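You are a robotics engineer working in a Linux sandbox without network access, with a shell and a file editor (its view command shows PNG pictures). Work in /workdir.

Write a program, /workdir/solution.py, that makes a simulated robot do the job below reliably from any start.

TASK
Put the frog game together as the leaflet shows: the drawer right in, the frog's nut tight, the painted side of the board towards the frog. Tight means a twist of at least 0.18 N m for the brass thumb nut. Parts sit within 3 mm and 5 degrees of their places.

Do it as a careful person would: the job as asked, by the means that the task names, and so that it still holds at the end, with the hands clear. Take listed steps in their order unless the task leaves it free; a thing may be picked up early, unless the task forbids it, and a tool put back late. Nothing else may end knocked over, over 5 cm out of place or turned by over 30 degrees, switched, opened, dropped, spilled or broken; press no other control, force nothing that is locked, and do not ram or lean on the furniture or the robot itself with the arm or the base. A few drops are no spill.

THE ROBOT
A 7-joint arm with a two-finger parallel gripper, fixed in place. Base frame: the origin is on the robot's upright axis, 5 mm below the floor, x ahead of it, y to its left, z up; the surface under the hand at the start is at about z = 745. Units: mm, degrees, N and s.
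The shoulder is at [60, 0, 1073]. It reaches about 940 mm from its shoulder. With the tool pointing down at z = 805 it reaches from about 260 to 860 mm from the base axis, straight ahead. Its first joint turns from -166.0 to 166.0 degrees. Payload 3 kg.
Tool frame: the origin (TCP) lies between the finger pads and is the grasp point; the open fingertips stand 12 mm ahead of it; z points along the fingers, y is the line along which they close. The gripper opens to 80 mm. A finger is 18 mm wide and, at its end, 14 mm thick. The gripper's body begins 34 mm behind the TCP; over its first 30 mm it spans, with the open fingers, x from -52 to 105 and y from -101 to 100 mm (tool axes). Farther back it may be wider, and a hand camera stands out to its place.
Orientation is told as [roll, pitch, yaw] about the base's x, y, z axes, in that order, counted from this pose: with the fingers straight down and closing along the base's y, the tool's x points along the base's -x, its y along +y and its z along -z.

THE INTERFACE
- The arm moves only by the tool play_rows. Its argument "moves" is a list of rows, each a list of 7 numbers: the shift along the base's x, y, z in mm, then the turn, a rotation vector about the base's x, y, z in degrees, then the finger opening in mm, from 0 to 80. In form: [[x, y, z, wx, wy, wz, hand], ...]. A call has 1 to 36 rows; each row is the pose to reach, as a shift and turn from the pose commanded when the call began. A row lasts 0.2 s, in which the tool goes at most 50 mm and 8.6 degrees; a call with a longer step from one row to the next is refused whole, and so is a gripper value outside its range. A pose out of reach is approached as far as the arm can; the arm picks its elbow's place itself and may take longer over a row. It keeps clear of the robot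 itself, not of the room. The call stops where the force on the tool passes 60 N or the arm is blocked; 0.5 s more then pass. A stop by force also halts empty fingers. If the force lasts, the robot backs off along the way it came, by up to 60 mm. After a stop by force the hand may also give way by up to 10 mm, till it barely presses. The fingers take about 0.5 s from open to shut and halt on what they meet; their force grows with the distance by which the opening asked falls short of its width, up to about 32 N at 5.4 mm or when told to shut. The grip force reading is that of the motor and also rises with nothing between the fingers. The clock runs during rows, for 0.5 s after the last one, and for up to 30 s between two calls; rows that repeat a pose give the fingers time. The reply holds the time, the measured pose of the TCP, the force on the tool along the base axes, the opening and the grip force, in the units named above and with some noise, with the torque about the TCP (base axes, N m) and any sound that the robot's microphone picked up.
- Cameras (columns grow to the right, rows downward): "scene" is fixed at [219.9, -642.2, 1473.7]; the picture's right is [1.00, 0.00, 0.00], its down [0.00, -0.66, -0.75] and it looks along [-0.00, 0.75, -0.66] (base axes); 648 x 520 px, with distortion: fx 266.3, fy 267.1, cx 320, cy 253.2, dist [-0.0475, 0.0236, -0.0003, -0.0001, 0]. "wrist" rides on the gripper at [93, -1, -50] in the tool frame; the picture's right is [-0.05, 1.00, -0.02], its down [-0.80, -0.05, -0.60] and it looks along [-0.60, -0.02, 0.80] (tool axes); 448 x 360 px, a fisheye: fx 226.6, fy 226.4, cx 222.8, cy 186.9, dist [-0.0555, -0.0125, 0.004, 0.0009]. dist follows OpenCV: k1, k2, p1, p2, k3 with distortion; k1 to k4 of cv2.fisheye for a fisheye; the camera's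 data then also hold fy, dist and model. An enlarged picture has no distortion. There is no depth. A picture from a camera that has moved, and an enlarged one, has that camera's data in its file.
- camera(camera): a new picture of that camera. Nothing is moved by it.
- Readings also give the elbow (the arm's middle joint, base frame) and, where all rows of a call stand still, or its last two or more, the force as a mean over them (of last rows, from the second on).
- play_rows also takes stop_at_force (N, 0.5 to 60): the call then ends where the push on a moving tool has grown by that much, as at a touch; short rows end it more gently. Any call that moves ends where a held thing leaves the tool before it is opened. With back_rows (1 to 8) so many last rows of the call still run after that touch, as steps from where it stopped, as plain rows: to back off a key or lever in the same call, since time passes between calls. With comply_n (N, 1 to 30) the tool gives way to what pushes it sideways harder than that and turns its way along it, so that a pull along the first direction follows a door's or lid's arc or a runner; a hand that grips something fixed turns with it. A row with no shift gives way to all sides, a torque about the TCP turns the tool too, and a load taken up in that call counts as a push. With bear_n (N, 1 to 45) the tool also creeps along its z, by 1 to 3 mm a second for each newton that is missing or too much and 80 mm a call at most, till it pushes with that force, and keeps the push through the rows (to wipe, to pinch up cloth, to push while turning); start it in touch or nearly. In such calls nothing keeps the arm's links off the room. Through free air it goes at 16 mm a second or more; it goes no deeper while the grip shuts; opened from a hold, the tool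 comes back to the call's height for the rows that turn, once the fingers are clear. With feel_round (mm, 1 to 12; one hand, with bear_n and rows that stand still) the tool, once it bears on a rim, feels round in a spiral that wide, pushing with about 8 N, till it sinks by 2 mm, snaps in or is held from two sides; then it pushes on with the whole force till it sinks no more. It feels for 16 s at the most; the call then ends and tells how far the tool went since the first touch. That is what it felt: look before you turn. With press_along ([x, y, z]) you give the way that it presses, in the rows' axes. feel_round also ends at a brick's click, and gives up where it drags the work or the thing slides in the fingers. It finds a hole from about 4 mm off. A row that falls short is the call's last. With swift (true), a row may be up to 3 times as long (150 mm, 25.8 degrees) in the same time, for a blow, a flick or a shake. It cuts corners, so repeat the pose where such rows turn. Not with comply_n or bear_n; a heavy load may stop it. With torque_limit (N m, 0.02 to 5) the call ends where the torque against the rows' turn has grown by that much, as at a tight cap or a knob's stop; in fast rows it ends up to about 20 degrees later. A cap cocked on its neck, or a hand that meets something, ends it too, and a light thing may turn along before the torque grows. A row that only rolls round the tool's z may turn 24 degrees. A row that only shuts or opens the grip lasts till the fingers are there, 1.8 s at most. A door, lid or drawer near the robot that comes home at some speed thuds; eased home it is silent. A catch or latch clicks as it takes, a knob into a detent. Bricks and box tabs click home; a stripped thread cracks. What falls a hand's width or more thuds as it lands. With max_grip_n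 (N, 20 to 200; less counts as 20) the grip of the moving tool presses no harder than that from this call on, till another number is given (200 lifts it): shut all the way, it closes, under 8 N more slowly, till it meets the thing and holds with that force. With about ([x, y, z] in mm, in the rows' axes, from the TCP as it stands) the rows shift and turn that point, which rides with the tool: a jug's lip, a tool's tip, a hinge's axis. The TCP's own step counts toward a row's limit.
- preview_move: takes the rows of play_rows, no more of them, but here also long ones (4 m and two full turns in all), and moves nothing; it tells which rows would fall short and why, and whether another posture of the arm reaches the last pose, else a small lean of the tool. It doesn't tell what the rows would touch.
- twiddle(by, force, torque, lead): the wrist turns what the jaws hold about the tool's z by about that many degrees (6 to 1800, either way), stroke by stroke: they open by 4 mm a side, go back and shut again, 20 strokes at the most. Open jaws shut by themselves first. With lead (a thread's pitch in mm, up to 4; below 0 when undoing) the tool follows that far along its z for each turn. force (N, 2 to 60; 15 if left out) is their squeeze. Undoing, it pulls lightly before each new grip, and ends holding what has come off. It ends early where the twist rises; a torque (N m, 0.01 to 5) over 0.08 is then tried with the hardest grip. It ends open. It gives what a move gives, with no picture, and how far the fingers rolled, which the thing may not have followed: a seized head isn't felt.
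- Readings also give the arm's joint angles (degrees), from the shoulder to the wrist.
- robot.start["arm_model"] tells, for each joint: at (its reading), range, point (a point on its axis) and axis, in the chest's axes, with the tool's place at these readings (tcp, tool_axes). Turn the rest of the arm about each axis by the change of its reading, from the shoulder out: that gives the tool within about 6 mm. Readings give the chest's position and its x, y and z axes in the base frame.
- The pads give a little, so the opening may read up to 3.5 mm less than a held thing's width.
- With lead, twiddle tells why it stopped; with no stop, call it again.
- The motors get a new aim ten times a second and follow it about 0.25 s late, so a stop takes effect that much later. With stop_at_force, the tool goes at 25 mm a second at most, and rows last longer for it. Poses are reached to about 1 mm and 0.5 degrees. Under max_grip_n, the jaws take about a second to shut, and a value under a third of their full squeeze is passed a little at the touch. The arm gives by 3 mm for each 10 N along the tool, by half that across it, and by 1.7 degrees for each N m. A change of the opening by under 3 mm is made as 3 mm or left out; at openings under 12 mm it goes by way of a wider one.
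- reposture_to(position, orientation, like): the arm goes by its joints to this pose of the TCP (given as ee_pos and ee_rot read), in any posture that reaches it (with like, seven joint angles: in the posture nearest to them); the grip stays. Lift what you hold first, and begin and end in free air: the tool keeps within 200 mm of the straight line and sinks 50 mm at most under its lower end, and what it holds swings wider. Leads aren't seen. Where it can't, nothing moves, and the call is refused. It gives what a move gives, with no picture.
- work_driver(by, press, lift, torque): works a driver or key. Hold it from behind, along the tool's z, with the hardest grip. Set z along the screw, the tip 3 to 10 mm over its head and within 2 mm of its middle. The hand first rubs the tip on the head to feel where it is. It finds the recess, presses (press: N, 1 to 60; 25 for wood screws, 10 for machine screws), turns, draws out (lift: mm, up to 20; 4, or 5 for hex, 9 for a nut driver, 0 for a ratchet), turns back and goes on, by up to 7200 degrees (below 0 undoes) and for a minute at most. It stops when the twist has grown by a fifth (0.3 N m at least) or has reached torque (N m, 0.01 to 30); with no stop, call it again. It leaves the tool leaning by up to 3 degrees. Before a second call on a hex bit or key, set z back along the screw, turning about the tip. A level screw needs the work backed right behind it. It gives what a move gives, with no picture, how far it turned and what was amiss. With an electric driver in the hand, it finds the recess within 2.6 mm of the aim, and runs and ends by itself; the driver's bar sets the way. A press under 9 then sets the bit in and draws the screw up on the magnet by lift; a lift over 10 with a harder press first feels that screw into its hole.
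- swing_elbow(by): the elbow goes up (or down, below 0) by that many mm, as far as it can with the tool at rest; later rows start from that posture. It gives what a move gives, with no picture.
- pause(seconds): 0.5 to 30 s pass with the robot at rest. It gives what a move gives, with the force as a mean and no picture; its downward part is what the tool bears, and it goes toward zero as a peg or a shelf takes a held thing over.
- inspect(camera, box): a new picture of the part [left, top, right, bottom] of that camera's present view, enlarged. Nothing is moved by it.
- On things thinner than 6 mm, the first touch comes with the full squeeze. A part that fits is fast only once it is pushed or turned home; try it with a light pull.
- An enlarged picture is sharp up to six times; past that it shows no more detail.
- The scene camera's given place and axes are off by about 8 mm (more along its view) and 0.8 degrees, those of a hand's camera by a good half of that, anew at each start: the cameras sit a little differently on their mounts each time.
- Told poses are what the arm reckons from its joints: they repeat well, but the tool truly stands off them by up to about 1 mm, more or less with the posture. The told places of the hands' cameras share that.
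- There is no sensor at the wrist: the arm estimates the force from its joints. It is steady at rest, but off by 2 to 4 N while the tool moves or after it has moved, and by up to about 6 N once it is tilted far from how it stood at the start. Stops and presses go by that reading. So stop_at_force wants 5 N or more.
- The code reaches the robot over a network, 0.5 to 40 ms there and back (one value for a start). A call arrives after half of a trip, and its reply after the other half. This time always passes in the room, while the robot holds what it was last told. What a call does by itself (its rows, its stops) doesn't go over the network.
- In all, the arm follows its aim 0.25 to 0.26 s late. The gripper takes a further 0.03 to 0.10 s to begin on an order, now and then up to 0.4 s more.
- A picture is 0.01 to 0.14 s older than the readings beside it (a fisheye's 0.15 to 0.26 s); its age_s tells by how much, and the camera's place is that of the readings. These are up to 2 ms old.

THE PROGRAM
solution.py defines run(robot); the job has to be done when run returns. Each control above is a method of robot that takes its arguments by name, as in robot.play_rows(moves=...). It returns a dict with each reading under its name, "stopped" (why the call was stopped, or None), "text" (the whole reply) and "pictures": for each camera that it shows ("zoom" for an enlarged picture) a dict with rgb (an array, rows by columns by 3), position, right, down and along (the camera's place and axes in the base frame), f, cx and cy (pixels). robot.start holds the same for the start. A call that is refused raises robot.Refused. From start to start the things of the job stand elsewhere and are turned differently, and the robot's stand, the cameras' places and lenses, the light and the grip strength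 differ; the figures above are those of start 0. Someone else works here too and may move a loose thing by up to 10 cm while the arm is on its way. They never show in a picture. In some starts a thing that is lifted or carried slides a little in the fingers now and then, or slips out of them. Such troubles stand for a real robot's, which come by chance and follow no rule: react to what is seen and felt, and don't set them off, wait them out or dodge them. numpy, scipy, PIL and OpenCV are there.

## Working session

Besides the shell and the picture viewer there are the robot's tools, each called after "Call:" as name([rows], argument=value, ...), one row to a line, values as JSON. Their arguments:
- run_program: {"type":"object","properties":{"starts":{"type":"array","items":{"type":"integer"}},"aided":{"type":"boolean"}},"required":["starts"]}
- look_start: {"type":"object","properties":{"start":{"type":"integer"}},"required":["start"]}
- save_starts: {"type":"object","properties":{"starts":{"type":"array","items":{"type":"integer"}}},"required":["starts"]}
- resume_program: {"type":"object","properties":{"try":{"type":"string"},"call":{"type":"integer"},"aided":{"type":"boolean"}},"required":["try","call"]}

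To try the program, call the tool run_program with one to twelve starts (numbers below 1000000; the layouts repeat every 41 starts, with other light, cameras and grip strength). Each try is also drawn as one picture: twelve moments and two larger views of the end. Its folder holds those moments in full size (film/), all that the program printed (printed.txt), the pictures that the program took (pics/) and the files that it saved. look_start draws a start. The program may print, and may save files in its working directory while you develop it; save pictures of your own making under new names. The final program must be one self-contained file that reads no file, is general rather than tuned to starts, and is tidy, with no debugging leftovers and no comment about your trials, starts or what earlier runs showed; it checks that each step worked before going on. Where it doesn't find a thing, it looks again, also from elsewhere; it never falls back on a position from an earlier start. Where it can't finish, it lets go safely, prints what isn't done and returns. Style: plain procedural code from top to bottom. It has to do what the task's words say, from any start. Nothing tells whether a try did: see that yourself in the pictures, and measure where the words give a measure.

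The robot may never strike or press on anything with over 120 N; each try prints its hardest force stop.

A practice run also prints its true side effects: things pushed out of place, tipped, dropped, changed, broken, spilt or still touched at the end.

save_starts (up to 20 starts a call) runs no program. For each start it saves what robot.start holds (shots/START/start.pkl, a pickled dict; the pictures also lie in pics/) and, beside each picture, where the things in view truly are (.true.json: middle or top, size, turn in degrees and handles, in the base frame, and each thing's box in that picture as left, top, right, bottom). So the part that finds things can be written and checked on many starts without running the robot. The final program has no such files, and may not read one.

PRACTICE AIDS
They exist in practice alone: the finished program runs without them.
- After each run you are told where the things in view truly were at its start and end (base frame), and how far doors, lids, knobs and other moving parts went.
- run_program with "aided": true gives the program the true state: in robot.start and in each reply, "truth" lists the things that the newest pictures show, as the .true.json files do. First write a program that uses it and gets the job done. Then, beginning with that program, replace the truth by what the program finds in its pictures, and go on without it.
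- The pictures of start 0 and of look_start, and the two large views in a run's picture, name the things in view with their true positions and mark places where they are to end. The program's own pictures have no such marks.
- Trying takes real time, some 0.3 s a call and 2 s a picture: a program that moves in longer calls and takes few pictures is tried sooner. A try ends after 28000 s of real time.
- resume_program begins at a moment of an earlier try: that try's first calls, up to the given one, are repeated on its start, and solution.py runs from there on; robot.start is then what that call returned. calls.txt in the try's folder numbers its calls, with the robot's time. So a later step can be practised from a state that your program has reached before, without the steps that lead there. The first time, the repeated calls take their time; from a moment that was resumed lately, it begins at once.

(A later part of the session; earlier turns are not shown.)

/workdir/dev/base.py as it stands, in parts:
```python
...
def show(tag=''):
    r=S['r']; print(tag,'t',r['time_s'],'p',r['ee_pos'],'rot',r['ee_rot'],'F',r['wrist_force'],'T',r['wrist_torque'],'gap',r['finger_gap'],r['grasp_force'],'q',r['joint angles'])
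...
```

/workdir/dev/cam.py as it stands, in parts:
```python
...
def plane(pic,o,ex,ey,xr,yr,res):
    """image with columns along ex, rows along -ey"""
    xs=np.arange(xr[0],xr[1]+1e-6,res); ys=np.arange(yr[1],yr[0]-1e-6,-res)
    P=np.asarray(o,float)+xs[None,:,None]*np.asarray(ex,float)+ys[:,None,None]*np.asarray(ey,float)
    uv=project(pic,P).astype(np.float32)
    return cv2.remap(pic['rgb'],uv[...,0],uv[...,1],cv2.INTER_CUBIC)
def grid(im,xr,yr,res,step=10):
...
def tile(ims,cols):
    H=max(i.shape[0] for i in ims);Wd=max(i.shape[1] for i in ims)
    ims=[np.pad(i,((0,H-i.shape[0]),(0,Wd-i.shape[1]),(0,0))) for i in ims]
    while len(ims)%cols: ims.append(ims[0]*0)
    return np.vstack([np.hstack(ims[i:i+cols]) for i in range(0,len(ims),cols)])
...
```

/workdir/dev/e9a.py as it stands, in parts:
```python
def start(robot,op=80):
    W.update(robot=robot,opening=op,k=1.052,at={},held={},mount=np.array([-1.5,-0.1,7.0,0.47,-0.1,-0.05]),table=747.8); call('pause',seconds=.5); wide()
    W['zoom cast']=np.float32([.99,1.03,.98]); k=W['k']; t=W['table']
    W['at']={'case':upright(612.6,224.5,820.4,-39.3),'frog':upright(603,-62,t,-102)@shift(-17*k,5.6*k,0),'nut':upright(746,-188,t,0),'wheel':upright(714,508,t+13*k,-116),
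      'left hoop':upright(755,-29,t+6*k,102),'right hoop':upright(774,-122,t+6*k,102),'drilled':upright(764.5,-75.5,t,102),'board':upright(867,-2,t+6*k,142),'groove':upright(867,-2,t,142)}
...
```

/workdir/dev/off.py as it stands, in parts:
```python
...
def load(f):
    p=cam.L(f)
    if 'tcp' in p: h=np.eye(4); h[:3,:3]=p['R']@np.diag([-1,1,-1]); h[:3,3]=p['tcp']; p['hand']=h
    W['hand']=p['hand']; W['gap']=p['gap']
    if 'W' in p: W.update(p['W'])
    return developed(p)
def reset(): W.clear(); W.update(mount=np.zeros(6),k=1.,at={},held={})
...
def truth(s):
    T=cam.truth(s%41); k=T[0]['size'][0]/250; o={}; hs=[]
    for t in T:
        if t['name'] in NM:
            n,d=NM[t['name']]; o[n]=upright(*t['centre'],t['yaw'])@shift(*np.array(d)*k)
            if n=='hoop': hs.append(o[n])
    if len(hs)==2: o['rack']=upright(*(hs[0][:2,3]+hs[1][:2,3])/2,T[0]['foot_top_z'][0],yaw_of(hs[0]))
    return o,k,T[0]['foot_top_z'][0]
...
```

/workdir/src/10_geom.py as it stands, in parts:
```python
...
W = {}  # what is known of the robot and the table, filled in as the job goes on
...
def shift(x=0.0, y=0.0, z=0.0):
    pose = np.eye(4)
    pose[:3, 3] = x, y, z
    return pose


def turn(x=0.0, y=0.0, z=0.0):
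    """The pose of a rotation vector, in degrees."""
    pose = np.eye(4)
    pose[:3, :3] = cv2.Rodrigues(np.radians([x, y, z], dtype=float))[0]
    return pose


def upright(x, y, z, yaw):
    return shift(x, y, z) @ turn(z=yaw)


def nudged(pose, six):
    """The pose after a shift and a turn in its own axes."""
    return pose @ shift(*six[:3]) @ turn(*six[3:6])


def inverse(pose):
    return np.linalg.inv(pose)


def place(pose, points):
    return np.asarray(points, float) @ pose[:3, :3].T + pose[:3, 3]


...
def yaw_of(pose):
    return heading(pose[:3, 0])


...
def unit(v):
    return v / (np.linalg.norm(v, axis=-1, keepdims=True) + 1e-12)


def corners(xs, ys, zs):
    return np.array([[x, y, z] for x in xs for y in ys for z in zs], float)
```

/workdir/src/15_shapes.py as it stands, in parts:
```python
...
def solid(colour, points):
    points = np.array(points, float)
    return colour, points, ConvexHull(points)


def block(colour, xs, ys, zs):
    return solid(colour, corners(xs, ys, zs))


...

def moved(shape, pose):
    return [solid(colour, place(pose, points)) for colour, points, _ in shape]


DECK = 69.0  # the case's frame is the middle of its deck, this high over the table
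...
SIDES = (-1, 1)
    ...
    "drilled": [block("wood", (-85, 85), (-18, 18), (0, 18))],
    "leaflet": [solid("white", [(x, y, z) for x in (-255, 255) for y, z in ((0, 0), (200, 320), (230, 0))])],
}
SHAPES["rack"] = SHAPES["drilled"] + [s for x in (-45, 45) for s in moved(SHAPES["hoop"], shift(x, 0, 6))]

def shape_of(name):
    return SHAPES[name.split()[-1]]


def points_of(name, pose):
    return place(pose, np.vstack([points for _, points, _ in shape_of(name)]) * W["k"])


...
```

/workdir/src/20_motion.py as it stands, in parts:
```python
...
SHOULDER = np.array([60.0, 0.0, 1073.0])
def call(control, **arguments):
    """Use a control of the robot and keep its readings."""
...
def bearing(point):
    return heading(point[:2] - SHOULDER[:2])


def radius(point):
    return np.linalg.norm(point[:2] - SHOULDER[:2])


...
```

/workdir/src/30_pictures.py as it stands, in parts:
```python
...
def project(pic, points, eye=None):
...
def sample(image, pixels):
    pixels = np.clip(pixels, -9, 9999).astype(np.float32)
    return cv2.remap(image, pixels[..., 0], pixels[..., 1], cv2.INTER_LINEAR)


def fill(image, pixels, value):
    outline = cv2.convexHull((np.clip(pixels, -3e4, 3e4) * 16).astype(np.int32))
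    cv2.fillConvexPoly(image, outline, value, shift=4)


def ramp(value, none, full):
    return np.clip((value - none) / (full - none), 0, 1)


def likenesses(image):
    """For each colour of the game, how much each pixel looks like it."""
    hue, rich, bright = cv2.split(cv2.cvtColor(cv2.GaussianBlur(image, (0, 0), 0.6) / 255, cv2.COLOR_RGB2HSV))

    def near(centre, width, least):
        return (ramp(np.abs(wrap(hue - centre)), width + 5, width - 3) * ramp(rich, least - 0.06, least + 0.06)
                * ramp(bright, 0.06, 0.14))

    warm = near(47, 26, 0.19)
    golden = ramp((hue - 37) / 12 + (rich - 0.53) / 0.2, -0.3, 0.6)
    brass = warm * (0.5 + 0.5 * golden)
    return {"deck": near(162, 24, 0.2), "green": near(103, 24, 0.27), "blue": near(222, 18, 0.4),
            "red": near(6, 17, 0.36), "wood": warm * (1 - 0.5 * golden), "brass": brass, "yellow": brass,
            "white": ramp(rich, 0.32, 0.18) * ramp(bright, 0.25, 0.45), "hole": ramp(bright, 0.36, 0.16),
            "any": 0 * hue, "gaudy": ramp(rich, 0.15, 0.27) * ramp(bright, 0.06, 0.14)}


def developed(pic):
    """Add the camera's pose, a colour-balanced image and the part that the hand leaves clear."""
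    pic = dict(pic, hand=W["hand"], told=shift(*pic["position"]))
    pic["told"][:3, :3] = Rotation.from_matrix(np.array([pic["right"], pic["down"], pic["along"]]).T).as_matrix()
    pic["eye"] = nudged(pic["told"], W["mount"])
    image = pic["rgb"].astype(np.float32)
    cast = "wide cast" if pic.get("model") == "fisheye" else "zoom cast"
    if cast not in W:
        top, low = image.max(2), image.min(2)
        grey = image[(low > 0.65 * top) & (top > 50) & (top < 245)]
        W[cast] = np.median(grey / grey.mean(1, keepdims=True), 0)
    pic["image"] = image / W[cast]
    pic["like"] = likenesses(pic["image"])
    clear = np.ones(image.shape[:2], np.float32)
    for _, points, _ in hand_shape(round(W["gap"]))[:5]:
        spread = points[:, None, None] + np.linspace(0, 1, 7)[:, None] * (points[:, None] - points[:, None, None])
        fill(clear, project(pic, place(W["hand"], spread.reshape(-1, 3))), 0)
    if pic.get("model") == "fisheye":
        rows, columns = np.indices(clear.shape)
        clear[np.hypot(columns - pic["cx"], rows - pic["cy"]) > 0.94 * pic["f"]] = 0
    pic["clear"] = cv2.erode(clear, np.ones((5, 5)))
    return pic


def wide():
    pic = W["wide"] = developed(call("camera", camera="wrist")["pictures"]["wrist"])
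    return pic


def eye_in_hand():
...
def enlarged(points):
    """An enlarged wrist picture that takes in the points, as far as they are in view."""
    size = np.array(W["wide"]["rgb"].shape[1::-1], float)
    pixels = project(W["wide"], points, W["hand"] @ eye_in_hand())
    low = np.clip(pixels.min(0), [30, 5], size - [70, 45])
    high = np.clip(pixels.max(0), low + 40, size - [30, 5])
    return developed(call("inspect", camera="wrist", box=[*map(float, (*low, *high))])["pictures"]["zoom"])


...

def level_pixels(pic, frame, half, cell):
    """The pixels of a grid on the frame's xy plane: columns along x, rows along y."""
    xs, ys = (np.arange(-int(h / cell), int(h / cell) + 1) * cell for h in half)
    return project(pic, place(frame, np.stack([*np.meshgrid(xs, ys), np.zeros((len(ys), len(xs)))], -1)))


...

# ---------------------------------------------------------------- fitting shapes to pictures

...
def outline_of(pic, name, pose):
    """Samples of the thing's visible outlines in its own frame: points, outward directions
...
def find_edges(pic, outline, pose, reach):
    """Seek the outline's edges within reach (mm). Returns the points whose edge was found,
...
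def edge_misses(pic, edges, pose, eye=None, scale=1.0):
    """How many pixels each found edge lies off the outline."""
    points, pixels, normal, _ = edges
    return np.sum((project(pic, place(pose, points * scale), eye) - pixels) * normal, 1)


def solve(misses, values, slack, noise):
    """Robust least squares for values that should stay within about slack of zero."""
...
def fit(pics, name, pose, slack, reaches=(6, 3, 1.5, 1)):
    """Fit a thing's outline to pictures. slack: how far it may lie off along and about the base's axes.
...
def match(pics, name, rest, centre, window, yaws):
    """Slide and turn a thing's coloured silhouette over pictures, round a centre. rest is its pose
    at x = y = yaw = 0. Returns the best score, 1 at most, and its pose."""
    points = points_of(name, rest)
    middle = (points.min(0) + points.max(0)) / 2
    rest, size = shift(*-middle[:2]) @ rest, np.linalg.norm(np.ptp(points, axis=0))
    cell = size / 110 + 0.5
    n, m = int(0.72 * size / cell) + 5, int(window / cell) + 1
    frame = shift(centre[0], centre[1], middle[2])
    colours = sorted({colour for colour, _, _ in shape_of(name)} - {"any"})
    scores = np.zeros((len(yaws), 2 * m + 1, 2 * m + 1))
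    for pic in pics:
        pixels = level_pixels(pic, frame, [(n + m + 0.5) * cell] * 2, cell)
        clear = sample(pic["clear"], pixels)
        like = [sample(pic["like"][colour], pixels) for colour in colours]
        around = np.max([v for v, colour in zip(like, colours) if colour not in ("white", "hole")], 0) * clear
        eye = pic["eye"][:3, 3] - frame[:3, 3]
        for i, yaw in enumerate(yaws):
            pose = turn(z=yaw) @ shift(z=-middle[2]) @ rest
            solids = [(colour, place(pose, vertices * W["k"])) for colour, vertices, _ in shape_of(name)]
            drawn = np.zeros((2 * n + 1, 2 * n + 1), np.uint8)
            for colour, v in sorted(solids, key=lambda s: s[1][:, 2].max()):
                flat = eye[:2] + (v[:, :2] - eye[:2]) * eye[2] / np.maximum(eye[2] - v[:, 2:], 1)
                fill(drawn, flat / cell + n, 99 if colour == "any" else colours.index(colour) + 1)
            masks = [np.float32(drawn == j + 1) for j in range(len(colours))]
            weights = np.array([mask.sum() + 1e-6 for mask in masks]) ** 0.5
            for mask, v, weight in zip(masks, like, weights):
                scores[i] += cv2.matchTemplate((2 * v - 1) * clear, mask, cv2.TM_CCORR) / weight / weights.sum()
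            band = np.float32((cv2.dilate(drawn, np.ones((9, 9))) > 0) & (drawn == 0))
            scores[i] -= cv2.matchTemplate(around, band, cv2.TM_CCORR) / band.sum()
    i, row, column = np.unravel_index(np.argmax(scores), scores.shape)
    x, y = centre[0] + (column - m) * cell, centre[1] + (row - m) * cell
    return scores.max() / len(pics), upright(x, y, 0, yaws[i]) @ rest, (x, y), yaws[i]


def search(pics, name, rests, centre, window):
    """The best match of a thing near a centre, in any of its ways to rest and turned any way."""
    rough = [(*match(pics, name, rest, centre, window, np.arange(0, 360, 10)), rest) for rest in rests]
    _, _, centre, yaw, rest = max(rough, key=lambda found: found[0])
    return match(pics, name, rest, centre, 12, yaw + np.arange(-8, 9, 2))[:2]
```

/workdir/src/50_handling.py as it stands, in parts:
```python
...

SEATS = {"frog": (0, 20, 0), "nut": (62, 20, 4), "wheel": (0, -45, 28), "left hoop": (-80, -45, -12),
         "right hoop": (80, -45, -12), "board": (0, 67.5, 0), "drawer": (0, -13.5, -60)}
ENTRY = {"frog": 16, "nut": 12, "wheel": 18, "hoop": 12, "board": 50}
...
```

View /tmp/a.png

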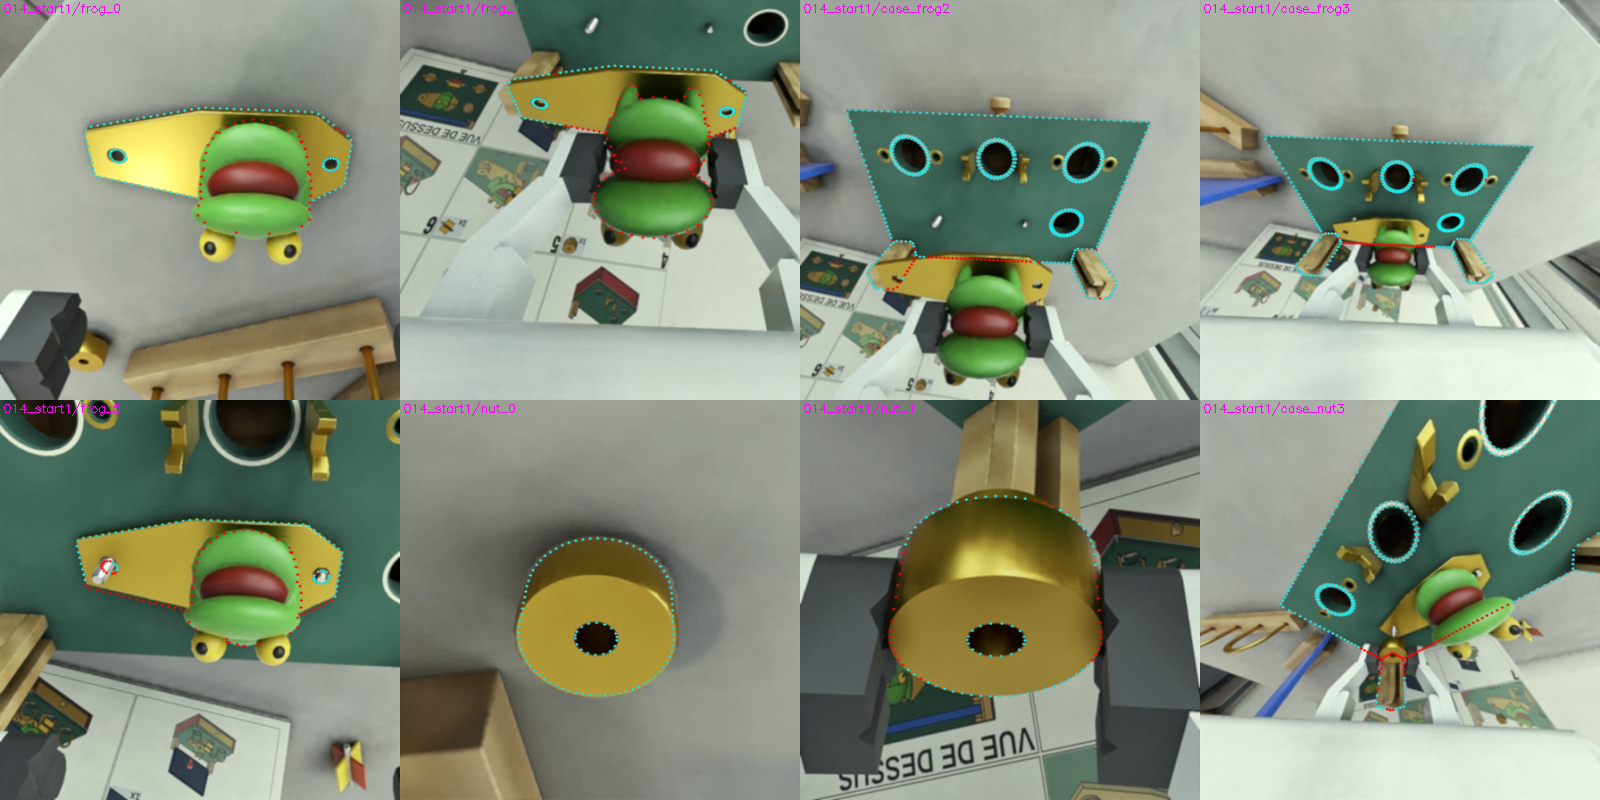

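```bash
cd /workdir && cat > /tmp/l.py <<'E'
exec(open('/workdir/dev/off.py').read())
ims=[]
for d in sorted(glob.glob('runs/008_*')+glob.glob('runs/011_*')):
    reset(); P=[load(f'{d}/sv{i}.pkl') for i in range(3)]
    L=[p['T']['leaflet'] for p in [cam.L(f) for f in glob.glob(d+'/*.pkl')] if 'leaflet' in p['T']]
    if not L: continue
    print(d,L[0]['size'] if L else None,L[0]['centre'],L[0]['yaw'], bearing(np.array(L[0]['centre'])).round(),radius(np.array(L[0]['centre'])).round())
    if len(ims)<6:
        L=L[0]; F=upright(*L['centre'][:2],L['foot_top_z'][0],L['yaw'])@shift(y=-L['size'][1]/2)@turn(x=55)
        for p in P: ims.append(cam.grid(cam.plane(p,F[:3,3],F[:3,0],F[:3,1],(-260,260),(-40,360),1.25),(-260,260),(-40,360),1.25,50))
cam.W('/tmp/a.png',cam.tile(ims,3))
E
python3 /tmp/l.py
```

```text
Traceback (most recent call last):
  File "/tmp/l.py", line 5, in <module>
    L=[p['T']['leaflet'] for p in [cam.L(f) for f in glob.glob(d+'/*.pkl')] if 'leaflet' in p['T']]
                                                                                            ~^^^^^
KeyError: 'T'
```

```bash
cd /workdir && sed -i "s/if 'leaflet' in p\['T'\]/if 'leaflet' in p.get('T',{})/" /tmp/l.py && python3 /tmp/l.py
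```

```text
runs/008_start16 [455.0, 209.0, 287.0] [916.0, -265.0, 892.0] -101.0 -17.0 896.0
runs/008_start3 [411.0, 188.0, 259.0] [612.0, 606.0, 870.0] -47.0 48.0 820.0
runs/008_start9 [400.0, 183.0, 253.0] [783.0, 467.0, 866.0] -40.0 33.0 861.0
runs/011_start1 [407.0, 187.0, 257.0] [920.0, 314.0, 876.0] -56.0 20.0 916.0
runs/011_start10 [394.0, 181.0, 249.0] [633.0, 721.0, 873.0] -46.0 52.0 921.0
runs/011_start19 [421.0, 193.0, 266.0] [512.0, 714.0, 881.0] -30.0 58.0 845.0
runs/011_start32 [408.0, 187.0, 258.0] [792.0, 623.0, 872.0] -47.0 40.0 961.0
runs/011_start34 [395.0, 181.0, 250.0] [681.0, 450.0, 857.0] -50.0 36.0 767.0
```

View /tmp/a.png

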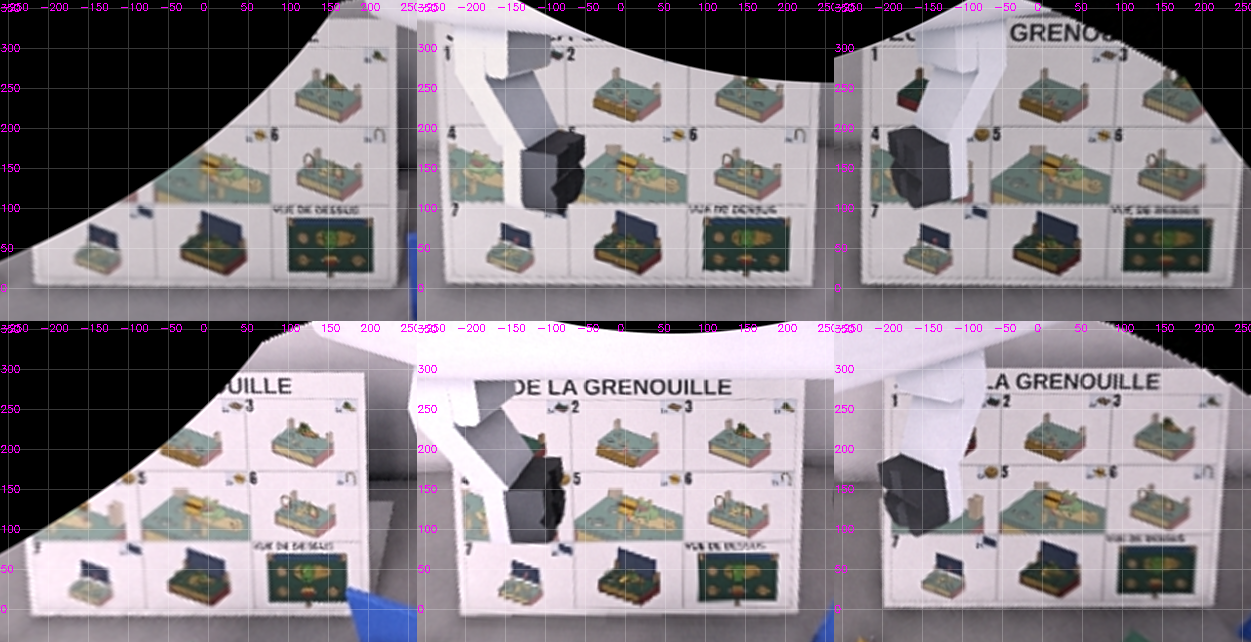

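```bash
cd /workdir && cat > /tmp/l.py <<'E'
exec(open('/workdir/dev/off.py').read())
o=[]
for s in range(41):
    d=cam.L(f'shots/{s}/start.pkl'); t,k,tb=truth(s); e=np.array(d['ee_pos']); b=bearing(t['case'][:3,3])
    bs=[bearing(p[:3,3])-b for p in t.values()]
    o.append((bearing(e)-b,radius(e),e[2],min(bs),max(bs),radius(t['case'][:3,3]),min(radius(p[:3,3]) for p in t.values())))
o=np.array(o); print(o.min(0),o.max(0)); print(o[:,0].round())
E
python3 /tmp/l.py; cat dev/old_edges.py | sed -n 1,30p | grep -n "def line" -A6
```

```text
[ -64.42  318.37 1013.7   -49.94   19.22  440.32  357.2 ] [  31.51  537.24 1128.5   -25.94   41.45  720.9   606.07]
[-21.  30. -25. -24. -45. -64. -11.   2.  21.  30.  -5.  -6.  21. -53. -33. -27.  -4. -47.  20. -64. -53.   4.  29.  16. -23. -50.  -2.  28.  -1. -60. -15.   4. -31.
  -3. -64. -26.  -3.  22.  32.  19. -43.]
12:def line(a, b, outward, colour, n=10):
13-    a, b = np.array(a, float), np.array(b, float)
14-    points = a + np.linspace(0, 1, n)[:, None] * (b - a)
15-    return np.hstack([points, np.tile([*unit(b - a), *outward, *colour], (n, 1))])
16-
17-
18-def circle(centre, radius, colour, n=24):
```

```bash
cd /workdir && python3 - <<'E'
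s=open('src/15_shapes.py').read()
s=s.replace('''    "leaflet": [solid("white", [(x, y, z) for x in (-255, 255) for y, z in ((0, 0), (200, 320), (230, 0))])],
''','''    "leaflet": [solid("white", [(200 * s, y, z) for s in SIDES for y, z in ((0, 0), (178, 256), (190, 0))]),
                block("any", (-900, 900), (200, 260), (0, 700))],  # with the wall behind it
''')
i=s.index('SHAPES["rack"]'); s=s[:i]+s[s.index('\n',i)+1:]
i=s.index('def moved'); s=s[:i]+s[s.index('DECK =',i):]
open('src/15_shapes.py','w').write(s)

s=open('src/30_pictures.py').read()
s=s.replace('''    pixels = np.clip(pixels, -9, 9999).astype(np.float32)
    return cv2.remap(image, pixels[..., 0], pixels[..., 1], cv2.INTER_LINEAR)
''','''    rows = np.clip(pixels, -9, 9999).astype(np.float32).reshape(-1, *pixels.shape[-2:])
    return cv2.remap(image, rows, None, cv2.INTER_LINEAR).reshape(pixels.shape[:-1] + image.shape[2:])


def seen_at(pic, colour, points):
    """How much the points look like the colour, and whether they are in clear view."""
    pixels = project(pic, points)
    return sample(pic["like"][colour], pixels), sample(pic["clear"], pixels) > 0.99
''')
s=s.replace('''            "any": 0 * hue, "gaudy": ramp(rich, 0.15, 0.27) * ramp(bright, 0.06, 0.14)}''','''            "gaudy": ramp(rich, 0.15, 0.27) * ramp(bright, 0.06, 0.14), "light": np.log(bright + 0.03),
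            "any": 0 * hue}''')
s=s.replace('''def wide():
    pic = W["wide"] = developed(call("camera", camera="wrist")["pictures"]["wrist"])
    return pic
''','''def wide():
    call("pause", seconds=0.5)
    W["wide"] = developed(call("camera", camera="wrist")["pictures"]["wrist"])
    return W["wide"]
''')
s=s.replace('''    return developed(call("inspect",''','''    call("pause", seconds=0.5)
    return developed(call("inspect",''')
a=s.index('def level_pixels'); b=s.index('# ---------------------------------------------------------------- fitting')
s=s[:a]+'''def level_grid(centre, count, cell):
    """A level grid of points, count cells each way from the centre: columns along x, rows along y."""
    steps = np.arange(-count, count + 1) * cell
    return centre + np.stack([*np.meshgrid(steps, steps), np.zeros((len(steps),) * 2)], -1)


def without_others(pic, name):
    """The picture with the other known things blanked out."""
    others = np.ones_like(pic["clear"])
    for other, pose in W["at"].items():
        for colour, points, _ in shape_of(other):
            if other != name and (other, colour) != ("leaflet", "any"):
                fill(others, project(pic, place(pose, spread(points) * W["k"])), 0)
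    return dict(pic, clear=pic["clear"] * cv2.erode(others, np.ones((3, 3))))


'''+s[b:]
s=s.replace('''        spread = points[:, None, None] + np.linspace(0, 1, 7)[:, None] * (points[:, None] - points[:, None, None])
        fill(clear, project(pic, place(W["hand"], spread.reshape(-1, 3))), 0)
''','''        fill(clear, project(pic, place(W["hand"], spread(points))), 0)
''')
s=s.replace('''def ramp(''','''def spread(points):
    """The points and more between them, since the lens bends straight edges."""
    return np.linspace(points[:, None], points[None], 7).reshape(-1, 3)


def ramp(''')
s=s.replace('''    frame = shift(centre[0], centre[1], middle[2])
''','''    centre = np.array([centre[0], centre[1], middle[2]])
''').replace('''        pixels = level_pixels(pic, frame, [(n + m + 0.5) * cell] * 2, cell)
''','''        pixels = project(pic, level_grid(centre, n + m, cell))
''').replace('''pic["eye"][:3, 3] - frame[:3, 3]''','''pic["eye"][:3, 3] - centre''')
open('src/30_pictures.py','w').write(s)
E
cat > src/40_survey.py <<'E'
# ---------------------------------------------------------------- finding the things

COLOURS = {"case": "deck", "board": "blue", "drawer": "wood", "frog": "green", "drilled": "wood",
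           "wheel": "red", "nut": "brass", "hoop": "brass"}
STANDS_AT = {"case": DECK, "board": 6, "wheel": 13, "hoop": 6}  # heights of the things' frames over the table
FLAT = (10, 10, 0.3, 0.05, 0.05, 10)  # the slack of a thing that stands on something


def rests_of(name):
    return [shift(z=W["table"] + STANDS_AT.get(name.split()[-1], 0) * W["k"])]


def spot(pics, name):
    """Seek a thing all over the table. Returns its pose, or None."""
    pics, rests, cell = [without_others(pic, name) for pic in pics], rests_of(name), 4
    points = points_of(name, rests[0])
    grid = level_grid([*SHOULDER[:2], points[:, 2].mean()], 250, cell)
    like, clear = np.moveaxis([seen_at(pic, COLOURS[name.split()[-1]], grid) for pic in pics], 1, 0)
    votes = (like * clear).sum(0) / (clear.sum(0) + 1)
    blur = np.ptp(points[:, 0]) / 6 / cell
    votes = cv2.GaussianBlur(votes, (0, 0), blur) * (np.abs(np.linalg.norm(grid - grid[250, 250], axis=2) - 620) < 380)
    peaks = (votes == ndimage.maximum_filter(votes, int(5 * blur) + 3)) & (votes > 0.3 * votes.max())
    score, pose = 0.2, None
    for peak in grid[peaks][np.argsort(-votes[peaks])[:4]]:
        near = sorted(pics, key=lambda pic: np.linalg.norm(pic["eye"][:3, 3] - peak)
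                      / (seen_at(pic, "any", level_grid(peak, 3, blur * cell))[1].mean() + 0.01))[:3]
        found = search(near, name, rests, peak, 15 + 2 * blur * cell)
        if found[0] > score:
            (score, pose), best = found, near
    W["score"] = score  # DEV
    return None if pose is None else fit(best, name, pose, FLAT, (8, 4, 2))[0]


def brighter(pics, light, dark, most):
    """How much brighter the first points look than the second."""
    total = 0
    for pic in pics:
        (a, clear_a), (b, clear_b) = seen_at(pic, "light", light), seen_at(pic, "light", dark)
        total = total + np.clip(a - b, -most, most) * clear_a * clear_b
    return total


def find_leaflet(pics):
    """The middle of the leaflet's foot, from the edges of the bright sheet. The pose holds its size too."""
    pics = [without_others(pic, "leaflet") for pic in pics]
    case = W["at"]["case"][:3, 3]
    frames = [upright(*case[:2], W["table"], bearing(case) - 90 + a) for a in np.arange(-45, 45.1, 1.5)]
    grid = corners(np.arange(-480, 481, 15), np.arange(40, 520, 4), [0]).reshape(65, -1, 3)
    scores = []
    for frame in frames:
        edge = brighter(pics, place(frame, grid + 5 * Y), place(frame, grid - 5 * Y), 0.25)
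        printed = sum(np.prod(seen_at(pic, "gaudy", place(frame, grid + 70 * Y)), 0) for pic in pics)
        scores.append(cv2.blur(edge, (1, 27)) * ramp(cv2.blur(printed, (20, 27)), 0, 0.3))
    i, column, row = np.unravel_index(np.argmax(scores), np.shape(scores))
    frame, xs = frames[i] @ shift(*grid[column, row]), np.arange(130, 320, 2)
    sheet, sides = frame @ turn(x=55), corners(xs, np.arange(10, 240, 10), [0]).reshape(len(xs), -1, 3)
    left, right = (xs[np.argmax(ndimage.gaussian_filter1d(brighter(
        pics, place(sheet, (sides - 6 * X) * [s, 1, 1]), place(sheet, (sides + 6 * X) * [s, 1, 1]), 0.25).sum(1), 2))]
        for s in SIDES)
    return frame @ shift((right - left) / 2) @ np.diag([(left + right) / 400 / W["k"]] * 3 + [1])


def find_seam(pic, side):
    """The edges where a finger's white meets its black pad, in the hand's frame."""
    points = np.vstack([corners([-9.2], [49.2 * side], np.linspace(-7, 5, 12)),
                        corners(np.linspace(-7.7, 7.7, 12), [49.2 * side], [5.9])])
    shifts = corners([0], np.arange(-14, 14, 0.4), np.arange(-14, 14, 0.4))
    light, dark = (place(pic["hand"], points + shifts[:, None] + y * side * Y) for y in (0.8, -0.8))
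    best = shifts[np.argmax(brighter([pic], light, dark, 1).sum(1))]
    outline = points, np.tile(-side * Y, (24, 1)), np.full(24, "light", object), np.full(24, "any", object)
    return find_edges(pic, outline, pic["hand"] @ shift(*best), 1)


def calibrate(seams, pics, reaches):
    """Fit the camera's mount, the case's pose and the game's size to the fingers' seams and views of the case."""
    def eye(values, i):
        return nudged(pics[i]["told"], values[:6] + values[11 + 6 * i:17 + 6 * i])

    def misses(values):
        pose, scale = start @ upright(*values[6:10]), (1 + values[10] / 250) / W["k"]
        return np.concatenate([edge_misses(p, e, p["hand"], nudged(p["told"], values[:6])) / 3 for p, e in seams]
                              + [edge_misses(pics[i], e, pose, eye(values, i), scale) for i, e in enumerate(edges)])

    start = upright(*W["at"]["case"][:3, 3], yaw_of(W["at"]["case"]))
    values = np.r_[W["mount"], np.zeros(4), 250 * (W["k"] - 1), np.zeros(6 * len(pics))]
    slack = [4] * 3 + [0.4] * 3 + [20] * 5 + ([0.3] * 3 + [0.04] * 3) * len(pics)
    for reach in reaches:
        views, case = [dict(pic, eye=eye(values, i)) for i, pic in enumerate(pics)], W["at"]["case"]
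        edges = [find_edges(pic, outline_of(pic, "case", case), case, reach) for pic in views]
        values = solve(misses, values, slack, max(0.5, reach / 3))
        W["mount"], W["at"]["case"], W["k"] = values[:6], start @ upright(*values[6:10]), 1 + values[10] / 250
    W["table"] = W["at"]["case"][2, 3] - DECK * W["k"]
    return np.sum(np.abs(misses(values)) < 1.2) / (sum(e[3] for e in edges) + 48)


def paint_in_front(pics, board):
    """Above zero if the pictures show that the board's front (-y) is the painted side, below if it isn't."""
    vote = 0
    for pic, side in product(pics, SIDES):
        face = place(board, corners(np.linspace(-45, 45, 15), [4 * side], np.linspace(60, 105, 10)) * W["k"])
        facing = side * unit(pic["eye"][:3, 3] - face.mean(0)) @ board[:3, 1]
        blue, clear = seen_at(pic, "blue", face)
        vote += side * max(0, facing - 0.15) * np.mean((blue - 0.7) * clear)
    return vote


def find_parts(pics, names):
    """Find things on the table in wide pictures. Returns those that don't show."""
    at, k = W["at"], W["k"]
    pics = [dict(pic, eye=nudged(pic["told"], W["mount"])) for pic in pics]
    for name in names:
        pose = spot(pics, name)
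        if pose is None:
            continue
        at[name] = pose
        W.setdefault("scores", {})[name] = round(W["score"], 2)  # DEV
        if name == "board":
            W["scores"]["paint"] = round(paint_in_front(pics, pose), 2)  # DEV
            at["board"] = pose @ turn(z=0 if paint_in_front(pics, pose) > 0 else 180)
            at["groove"] = fit(pics, "groove", pose @ shift(z=-6 * k), (8, 8, 0.1, 0.05, 0.05, 0.5), (12, 6, 3))[0]
        if name == "drilled":
            at["left hoop"], at["right hoop"] = (pose @ shift(45 * k * side, 0, 6 * k) for side in SIDES)
    return [name for name in names if name not in at]


E
cat > dev/sv.py <<'E'
exec(open('/workdir/dev/maps.py').read().split("if __name__")[0])
for d in sys.argv[1:]:
    s=int(d.split('start')[1]); reset(); T,k,tb=truth(s); W['table']=745; t0=time.time()
    P=[load(f'{d}/sv{i}.pkl') for i in range(3)]; seams=[]
    if '011' in d:
        for sg,n in ((-1,'fl'),(1,'fr')):
            p=load(f'{d}/{n}.pkl'); p['clear']=np.ones_like(p['clear']); seams.append((p,find_seam(p,sg)))
    def err(n): e=inverse(T[n])@W['at'][n]; return np.r_[e[:3,3],yaw_of(e)].round(1)
    W['at']['case']=spot(P,'case'); print(s,'case',round(W['score'],2),err('case'),end=' ')
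    q=calibrate(seams,P,(14,8,4,2)); print(err('case'),round(250*(W['k']-k),1),round(q,2),end=' ')
    if '011' in d:
        q=calibrate(seams,[load(f'{d}/c{i}.pkl') for i in range(4)],(6,3,1.5,1)); print(err('case'),round(250*(W['k']-k),1),round(q,2),W['mount'],end='')
    P=[dict(pic, eye=nudged(pic["told"], W["mount"])) for pic in P]
    L=W['at']['leaflet']=find_leaflet(P); w=np.linalg.norm(L[:3,0])*W['k']*400
    print('\n  leaflet',place(L,np.array([0,92,0])*W['k']).round(),round(yaw_of(L)),round(w),find_parts(P,['board','drawer','frog','drilled','wheel','nut']),[float(x) for x in W['scores'].values()])
    T['drilled']=T['rack']; print('  ',*[f'{n} {err(n)[[0,1,3]].round()}' for n in ['board','drawer','frog','drilled','wheel','nut'] if n in W['at']],round(time.time()-t0,1))
E
python3 dev/sv.py runs/011_* runs/008_*
```

```text
1 case 0.2 [-5.7  4.  -5.7 -0.4] [-2.4 -4.2  1.9 -0.6] -3.5 0.82 [-0.7  0.  -0.6 -0.3] 0.1 0.97 [-1.44 -1.42  7.91  0.35 -0.18 -0.14]
  leaflet [897. 330. 747.] -56 356 ['frog', 'wheel', 'nut'] [0.29, 0.08, 0.55, 0.48]
   board [2. 0. 0.] drawer [ 1. -0.  0.] drilled [ 1. -0.  1.] 8.6Traceback (most recent call last):
  File "/workdir/dev/sv.py", line 9, in <module>
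    W['at']['case']=spot(P,'case'); print(s,'case',round(W['score'],2),err('case'),end=' ')
                                                                       ~~~^^^^^^^^
  File "/workdir/dev/sv.py", line 8, in err
    def err(n): e=inverse(T[n])@W['at'][n]; return np.r_[e[:3,3],yaw_of(e)].round(1)
                  ~~~~~~~~~~~~~^~~~~~~~~~~
ValueError: matmul: Input operand 1 does not have enough dimensions (has 0, gufunc core with signature (n?,k),(k,m?)->(n?,m?) requires 1)
```

```bash
cd /workdir && cat > /tmp/l.py <<'E'
exec(open('/workdir/dev/off.py').read())
ims=[]
for d in ('runs/011_start1','runs/011_start10','runs/008_start3'):
    s=int(d.split('start')[1]); reset(); T,k,tb=truth(s); W['table']=tb; W['k']=k
    P=[load(f'{d}/sv{i}.pkl') for i in range(3)]; p=P[1]; L=p['like']; print(W['wide cast'])
    ims+=[np.clip(p['image'],0,255).astype(np.uint8),(255*np.dstack([L['red'],L['deck'],L['blue']])).astype(np.uint8),(255*np.dstack([L['brass'],L['green'],L['wood']*.5])).astype(np.uint8),(255*np.dstack([L['hole'],L['white'],1-p['clear']])).astype(np.uint8)]
cam.W('/tmp/a.png',cam.tile(ims,4))
E
python3 /tmp/l.py
```

```text
[1.   0.97 1.03]
[0.98 0.98 1.04]
[1.03 0.95 1.01]
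```

View /tmp/a.png

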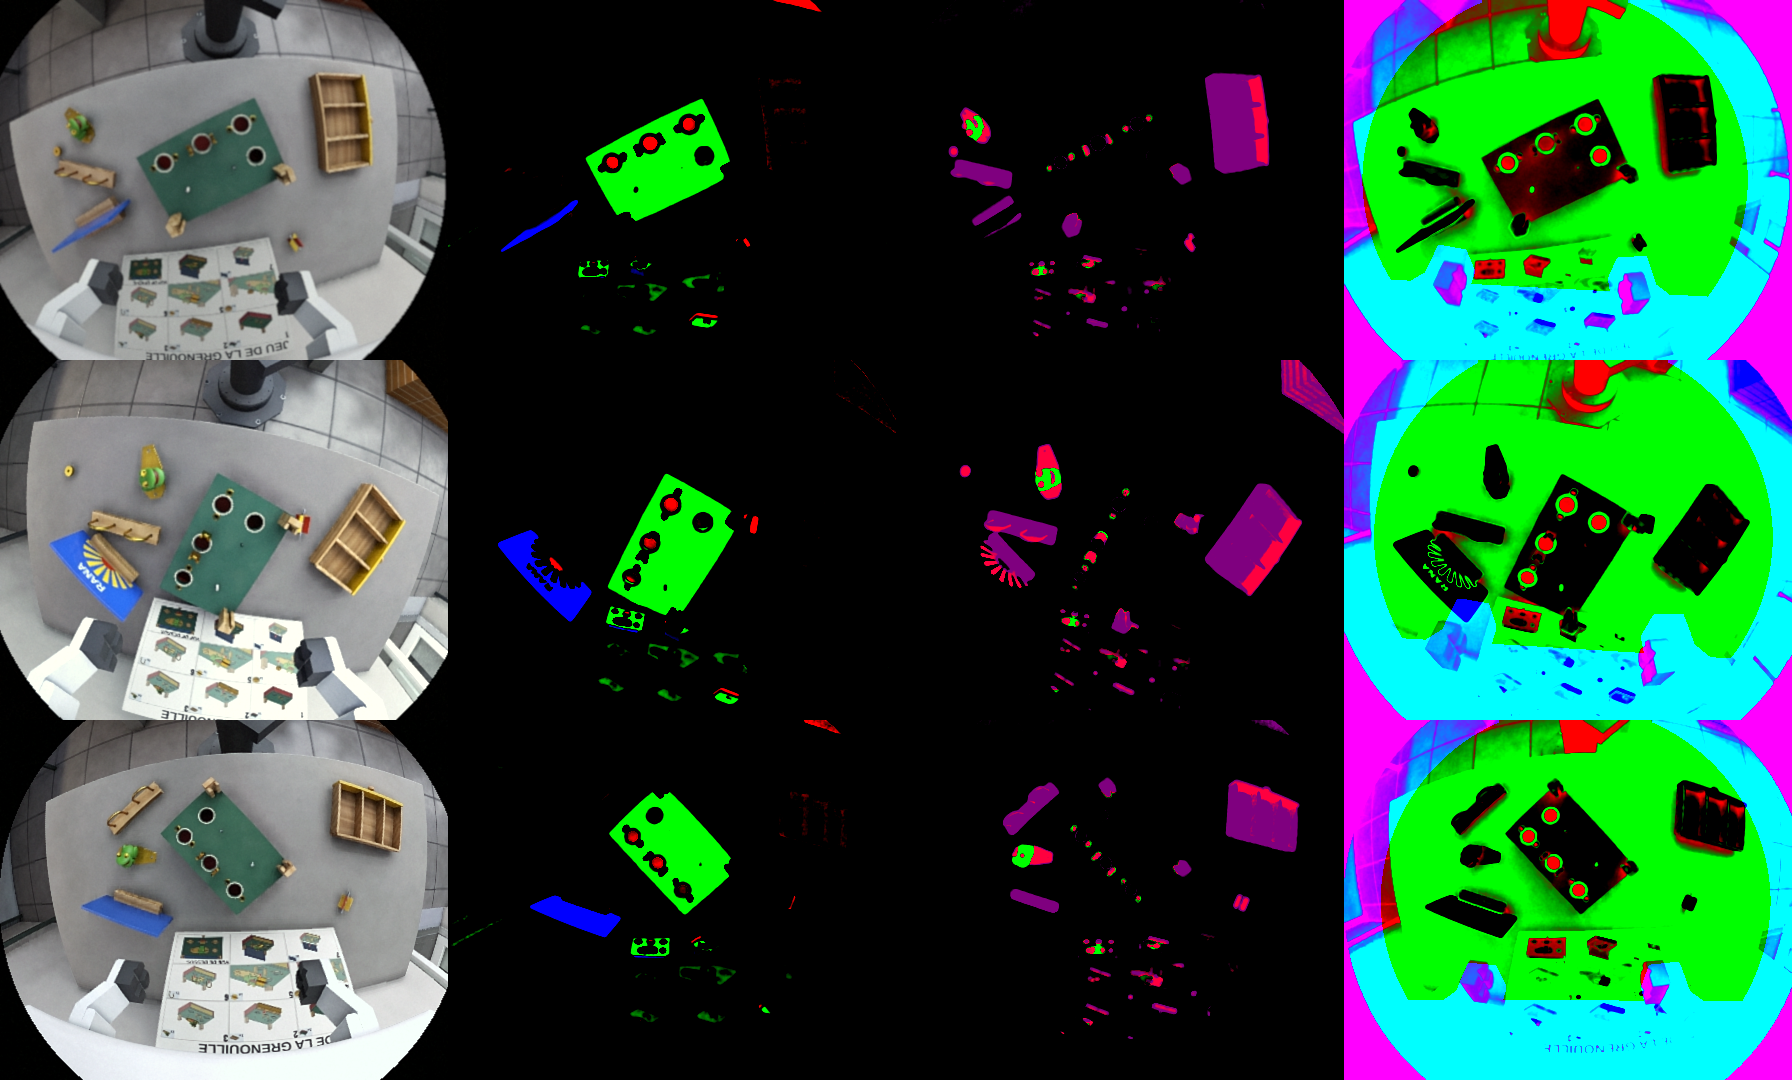

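```bash
cd /workdir && python3 - <<'E'
s=open('src/30_pictures.py').read()
s=s.replace('''    n, m = int(0.72 * size / cell) + 5,''','''    n, m = int(0.72 * size / cell) + 8,''')
s=s.replace('''            band = np.float32((cv2.dilate(drawn, np.ones((9, 9))) > 0) & (drawn == 0))
''','''            band = np.float32(np.abs(cv2.distanceTransform(np.uint8(drawn == 0), cv2.DIST_L2, 3) - blur - 3) <= 2)
''').replace('''        for i, yaw in enumerate(yaws):
''','''        blur = 2 * np.linalg.norm(eye) / pic["f"] / cell
        for i, yaw in enumerate(yaws):
''').replace("/ band.sum()","/ (band.sum() + 1)")
open('src/30_pictures.py','w').write(s)
s=open('dev/sv.py').read()
s=s.replace("    P=[dict(pic, eye","    Zs=[load(f'{d}/sz{i}.pkl') for i in range(3)] if '008' in d else P\n    P=[dict(pic, eye").replace("find_parts(P,","find_parts(Zs,")
open('dev/sv.py','w').write(s)
E
sed -i 's/score, pose = 0.2, None/score, pose = 0.0, None/' src/40_survey.py; python3 dev/sv.py runs/011_* runs/008_*
```

```text
1 case 0.37 [-5.7  4.  -5.7 -0.4] [-2.4 -4.2  1.9 -0.6] -3.5 0.82 [-0.7  0.  -0.6 -0.3] 0.1 0.97 [-1.44 -1.42  7.91  0.35 -0.18 -0.14]
  leaflet [897. 330. 747.] -56 356 [] [0.3, 0.08, 0.59, 0.22, 0.58, 0.03, 0.14]
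   board [2. 0. 0.] drawer [ 1. -0.  0.] frog [ 0. -3.  1.] drilled [ 1. -0.  1.] wheel [ 408. -669.   -5.] nut [-0.  0. 38.] 10.0
10 case 0.09 [ 9.3 -9.1 -6.5  0.8] [-2.3 -2.3  3.1  0. ] -2.1 0.85 [-1.5 -0.4  0.1  0.2] -0.4 0.91 [ 7.34 -2.4  13.77 -0.24  0.39  0.15]
  leaflet [637. 710. 749.] -46 364 [] [0.16, -0.16, 0.62, 0.37, 0.58, 0.32, 0.3]
   board [ 0. -1. -1.] drawer [1. 2. 0.] frog [ 2. -1. -1.] drilled [-1. -0.  2.] wheel [ 1.  2. -0.] nut [ -2.  -1. -51.] 10.8
19 case 0.54 [-1.4  2.1 -1.4 -0.4] [ 4.1  0.7  4.  -0.6] -3.6 0.86 [-0.4  1.1 -0.  -0.5] 1.1 0.97 [-4.39 -0.47  0.23  0.28  0.38  0.25]
  leaflet [512. 722. 747.] -31 438 [] [0.13, 0.08, 0.59, 0.43, 0.8, 0.4, 0.11]
   board [ 0. -2. -0.] drawer [ 0.  2. -0.] frog [-2.  2. -0.] drilled [-1.  4. -1.] wheel [-0. -3. -0.] nut [ -3.   0. -18.] 11.7
32 case 0.36 [ 0.1 -1.1  3.5  0.5] [2.1 0.3 0.4 0.2] -1.7 0.75 [ 0.1 -0.7 -1.2  0.2] 1.1 0.9 [ 0.26  0.23  3.   -0.03 -0.26  0.24]
  leaflet [735. 654. 742.] -47 296 [] [0.41, 0.13, 0.63, 0.58, 0.69, 0.0, 0.26]
   board [0. 1. 0.] drawer [-1. -0.  0.] frog [ 1.  1. -0.] drilled [-0.  0.  1.] wheel [ 553. -631.   50.] nut [   1.    0. -162.] 11.1
34 case 0.29 [-3.8 -1.1 13.3  0.9] [-4.7 -0.   5.  -0. ] -3.9 0.84 [-0.2 -1.3 -0.9  0.6] 0.3 0.97 [ 0.59 -0.66 -0.4  -0.07  0.17  0.18]
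  leaflet [684. 451. 732.] -50 398 [] [0.21, -0.18, 0.6, 0.43, 0.64, 0.39, 0.22]
   board [ 1. -1.  1.] drawer [ 1. -1. -0.] frog [-0.  1. -1.] drilled [0. 0. 0.] wheel [ 1. -1.  4.] nut [   2.    0. -154.] 9.2
16 case 0.29 [-5.8 -4.  -7.9 -0.9] [-3.9  0.3 -2.5 -0.6] 1.1 0.79 
  leaflet [ 926. -267.  745.] -102 470 [] [0.18, 0.02, 0.42, 0.38, 0.5, 0.21, 0.16]
   board [ -4. -12.   6.] drawer [-0.  3. -0.] frog [-2. -4. -0.] drilled [-5.  0. -0.] wheel [4. 4. 0.] nut [ -5.   3. -39.] 7.4
28 case 0.32 [1.7 3.2 0.2 0.2] [-0.7  2.5 -0.7  0. ] -2.0 0.81 
  leaflet [849. 551. 746.] -48 448 [] [0.15, 0.08, 0.56, 0.4, 0.53, 0.34, 0.18]
   board [ 1. -9.  5.] drawer [0. 3. 0.] frog [-1. -1. -1.] drilled [ 2.  1. -0.] wheel [ 2. -2.  1.] nut [  -1.    1. -124.] 6.8
3 case 0.15 [-2.1 -2.1  8.6 -0. ] [-5.6  4.6  8.6  0.3] -5.7 0.76 
  leaflet [604. 598. 750.] -47 412 [] [0.45, 0.15, 0.43, 0.42, 0.51, 0.44, 0.13]
   board [ 2. 11. -0.] drawer [ 8. -5. -0.] frog [ 3.  8. -0.] drilled [  -6.   -1. -180.] wheel [-7. -9.  1.] nut [ -7.  10. -50.] 6.5
30 case 0.45 [-2.3 -4.8  1.  -0.1] [-3.7 -8.   7.1 -0.5] -4.1 0.73 
  leaflet [ -3. 869. 749.] -4 386 [] [0.42, 0.23, 0.37, 0.42, 0.55, 0.57, 0.29]
   board [1. 8. 0.] drawer [-6.  5. -0.] frog [2. 4. 0.] drilled [-6. -6. -0.] wheel [ 1. -6. -1.] nut [ -5.   2. -12.] 6.3
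6 case 0.43 [ 1.4 -0.9  2.2  0.2] [ 4.8 -3.8 -5.8 -0. ] 0.8 0.78 
  leaflet [886. 530. 736.] -54 410 [] [0.33, 0.19, 0.55, 0.39, 0.53, 0.42, 0.14]
   board [-12. -16.   7.] drawer [-6. -2. -0.] frog [-2. -6. -1.] drilled [-2. -5.  0.] wheel [ 7.  1. -0.] nut [ 7. -3. -3.] 6.0
9 case 0.47 [-6.8  0.8  1.   0.1] [ 1.8  3.2 -0.5 -0.1] -4.4 0.79 
  leaflet [776. 465. 740.] -40 400 [] [0.42, 0.15, 0.41, 0.32, 0.4, 0.44, 0.16]
   board [ 4.  6. -0.] drawer [-6.  1.  0.] frog [ 7. -0.  1.] drilled [4. 5. 0.] wheel [6. 0. 0.] nut [   3.   -8. -168.] 5.9
```

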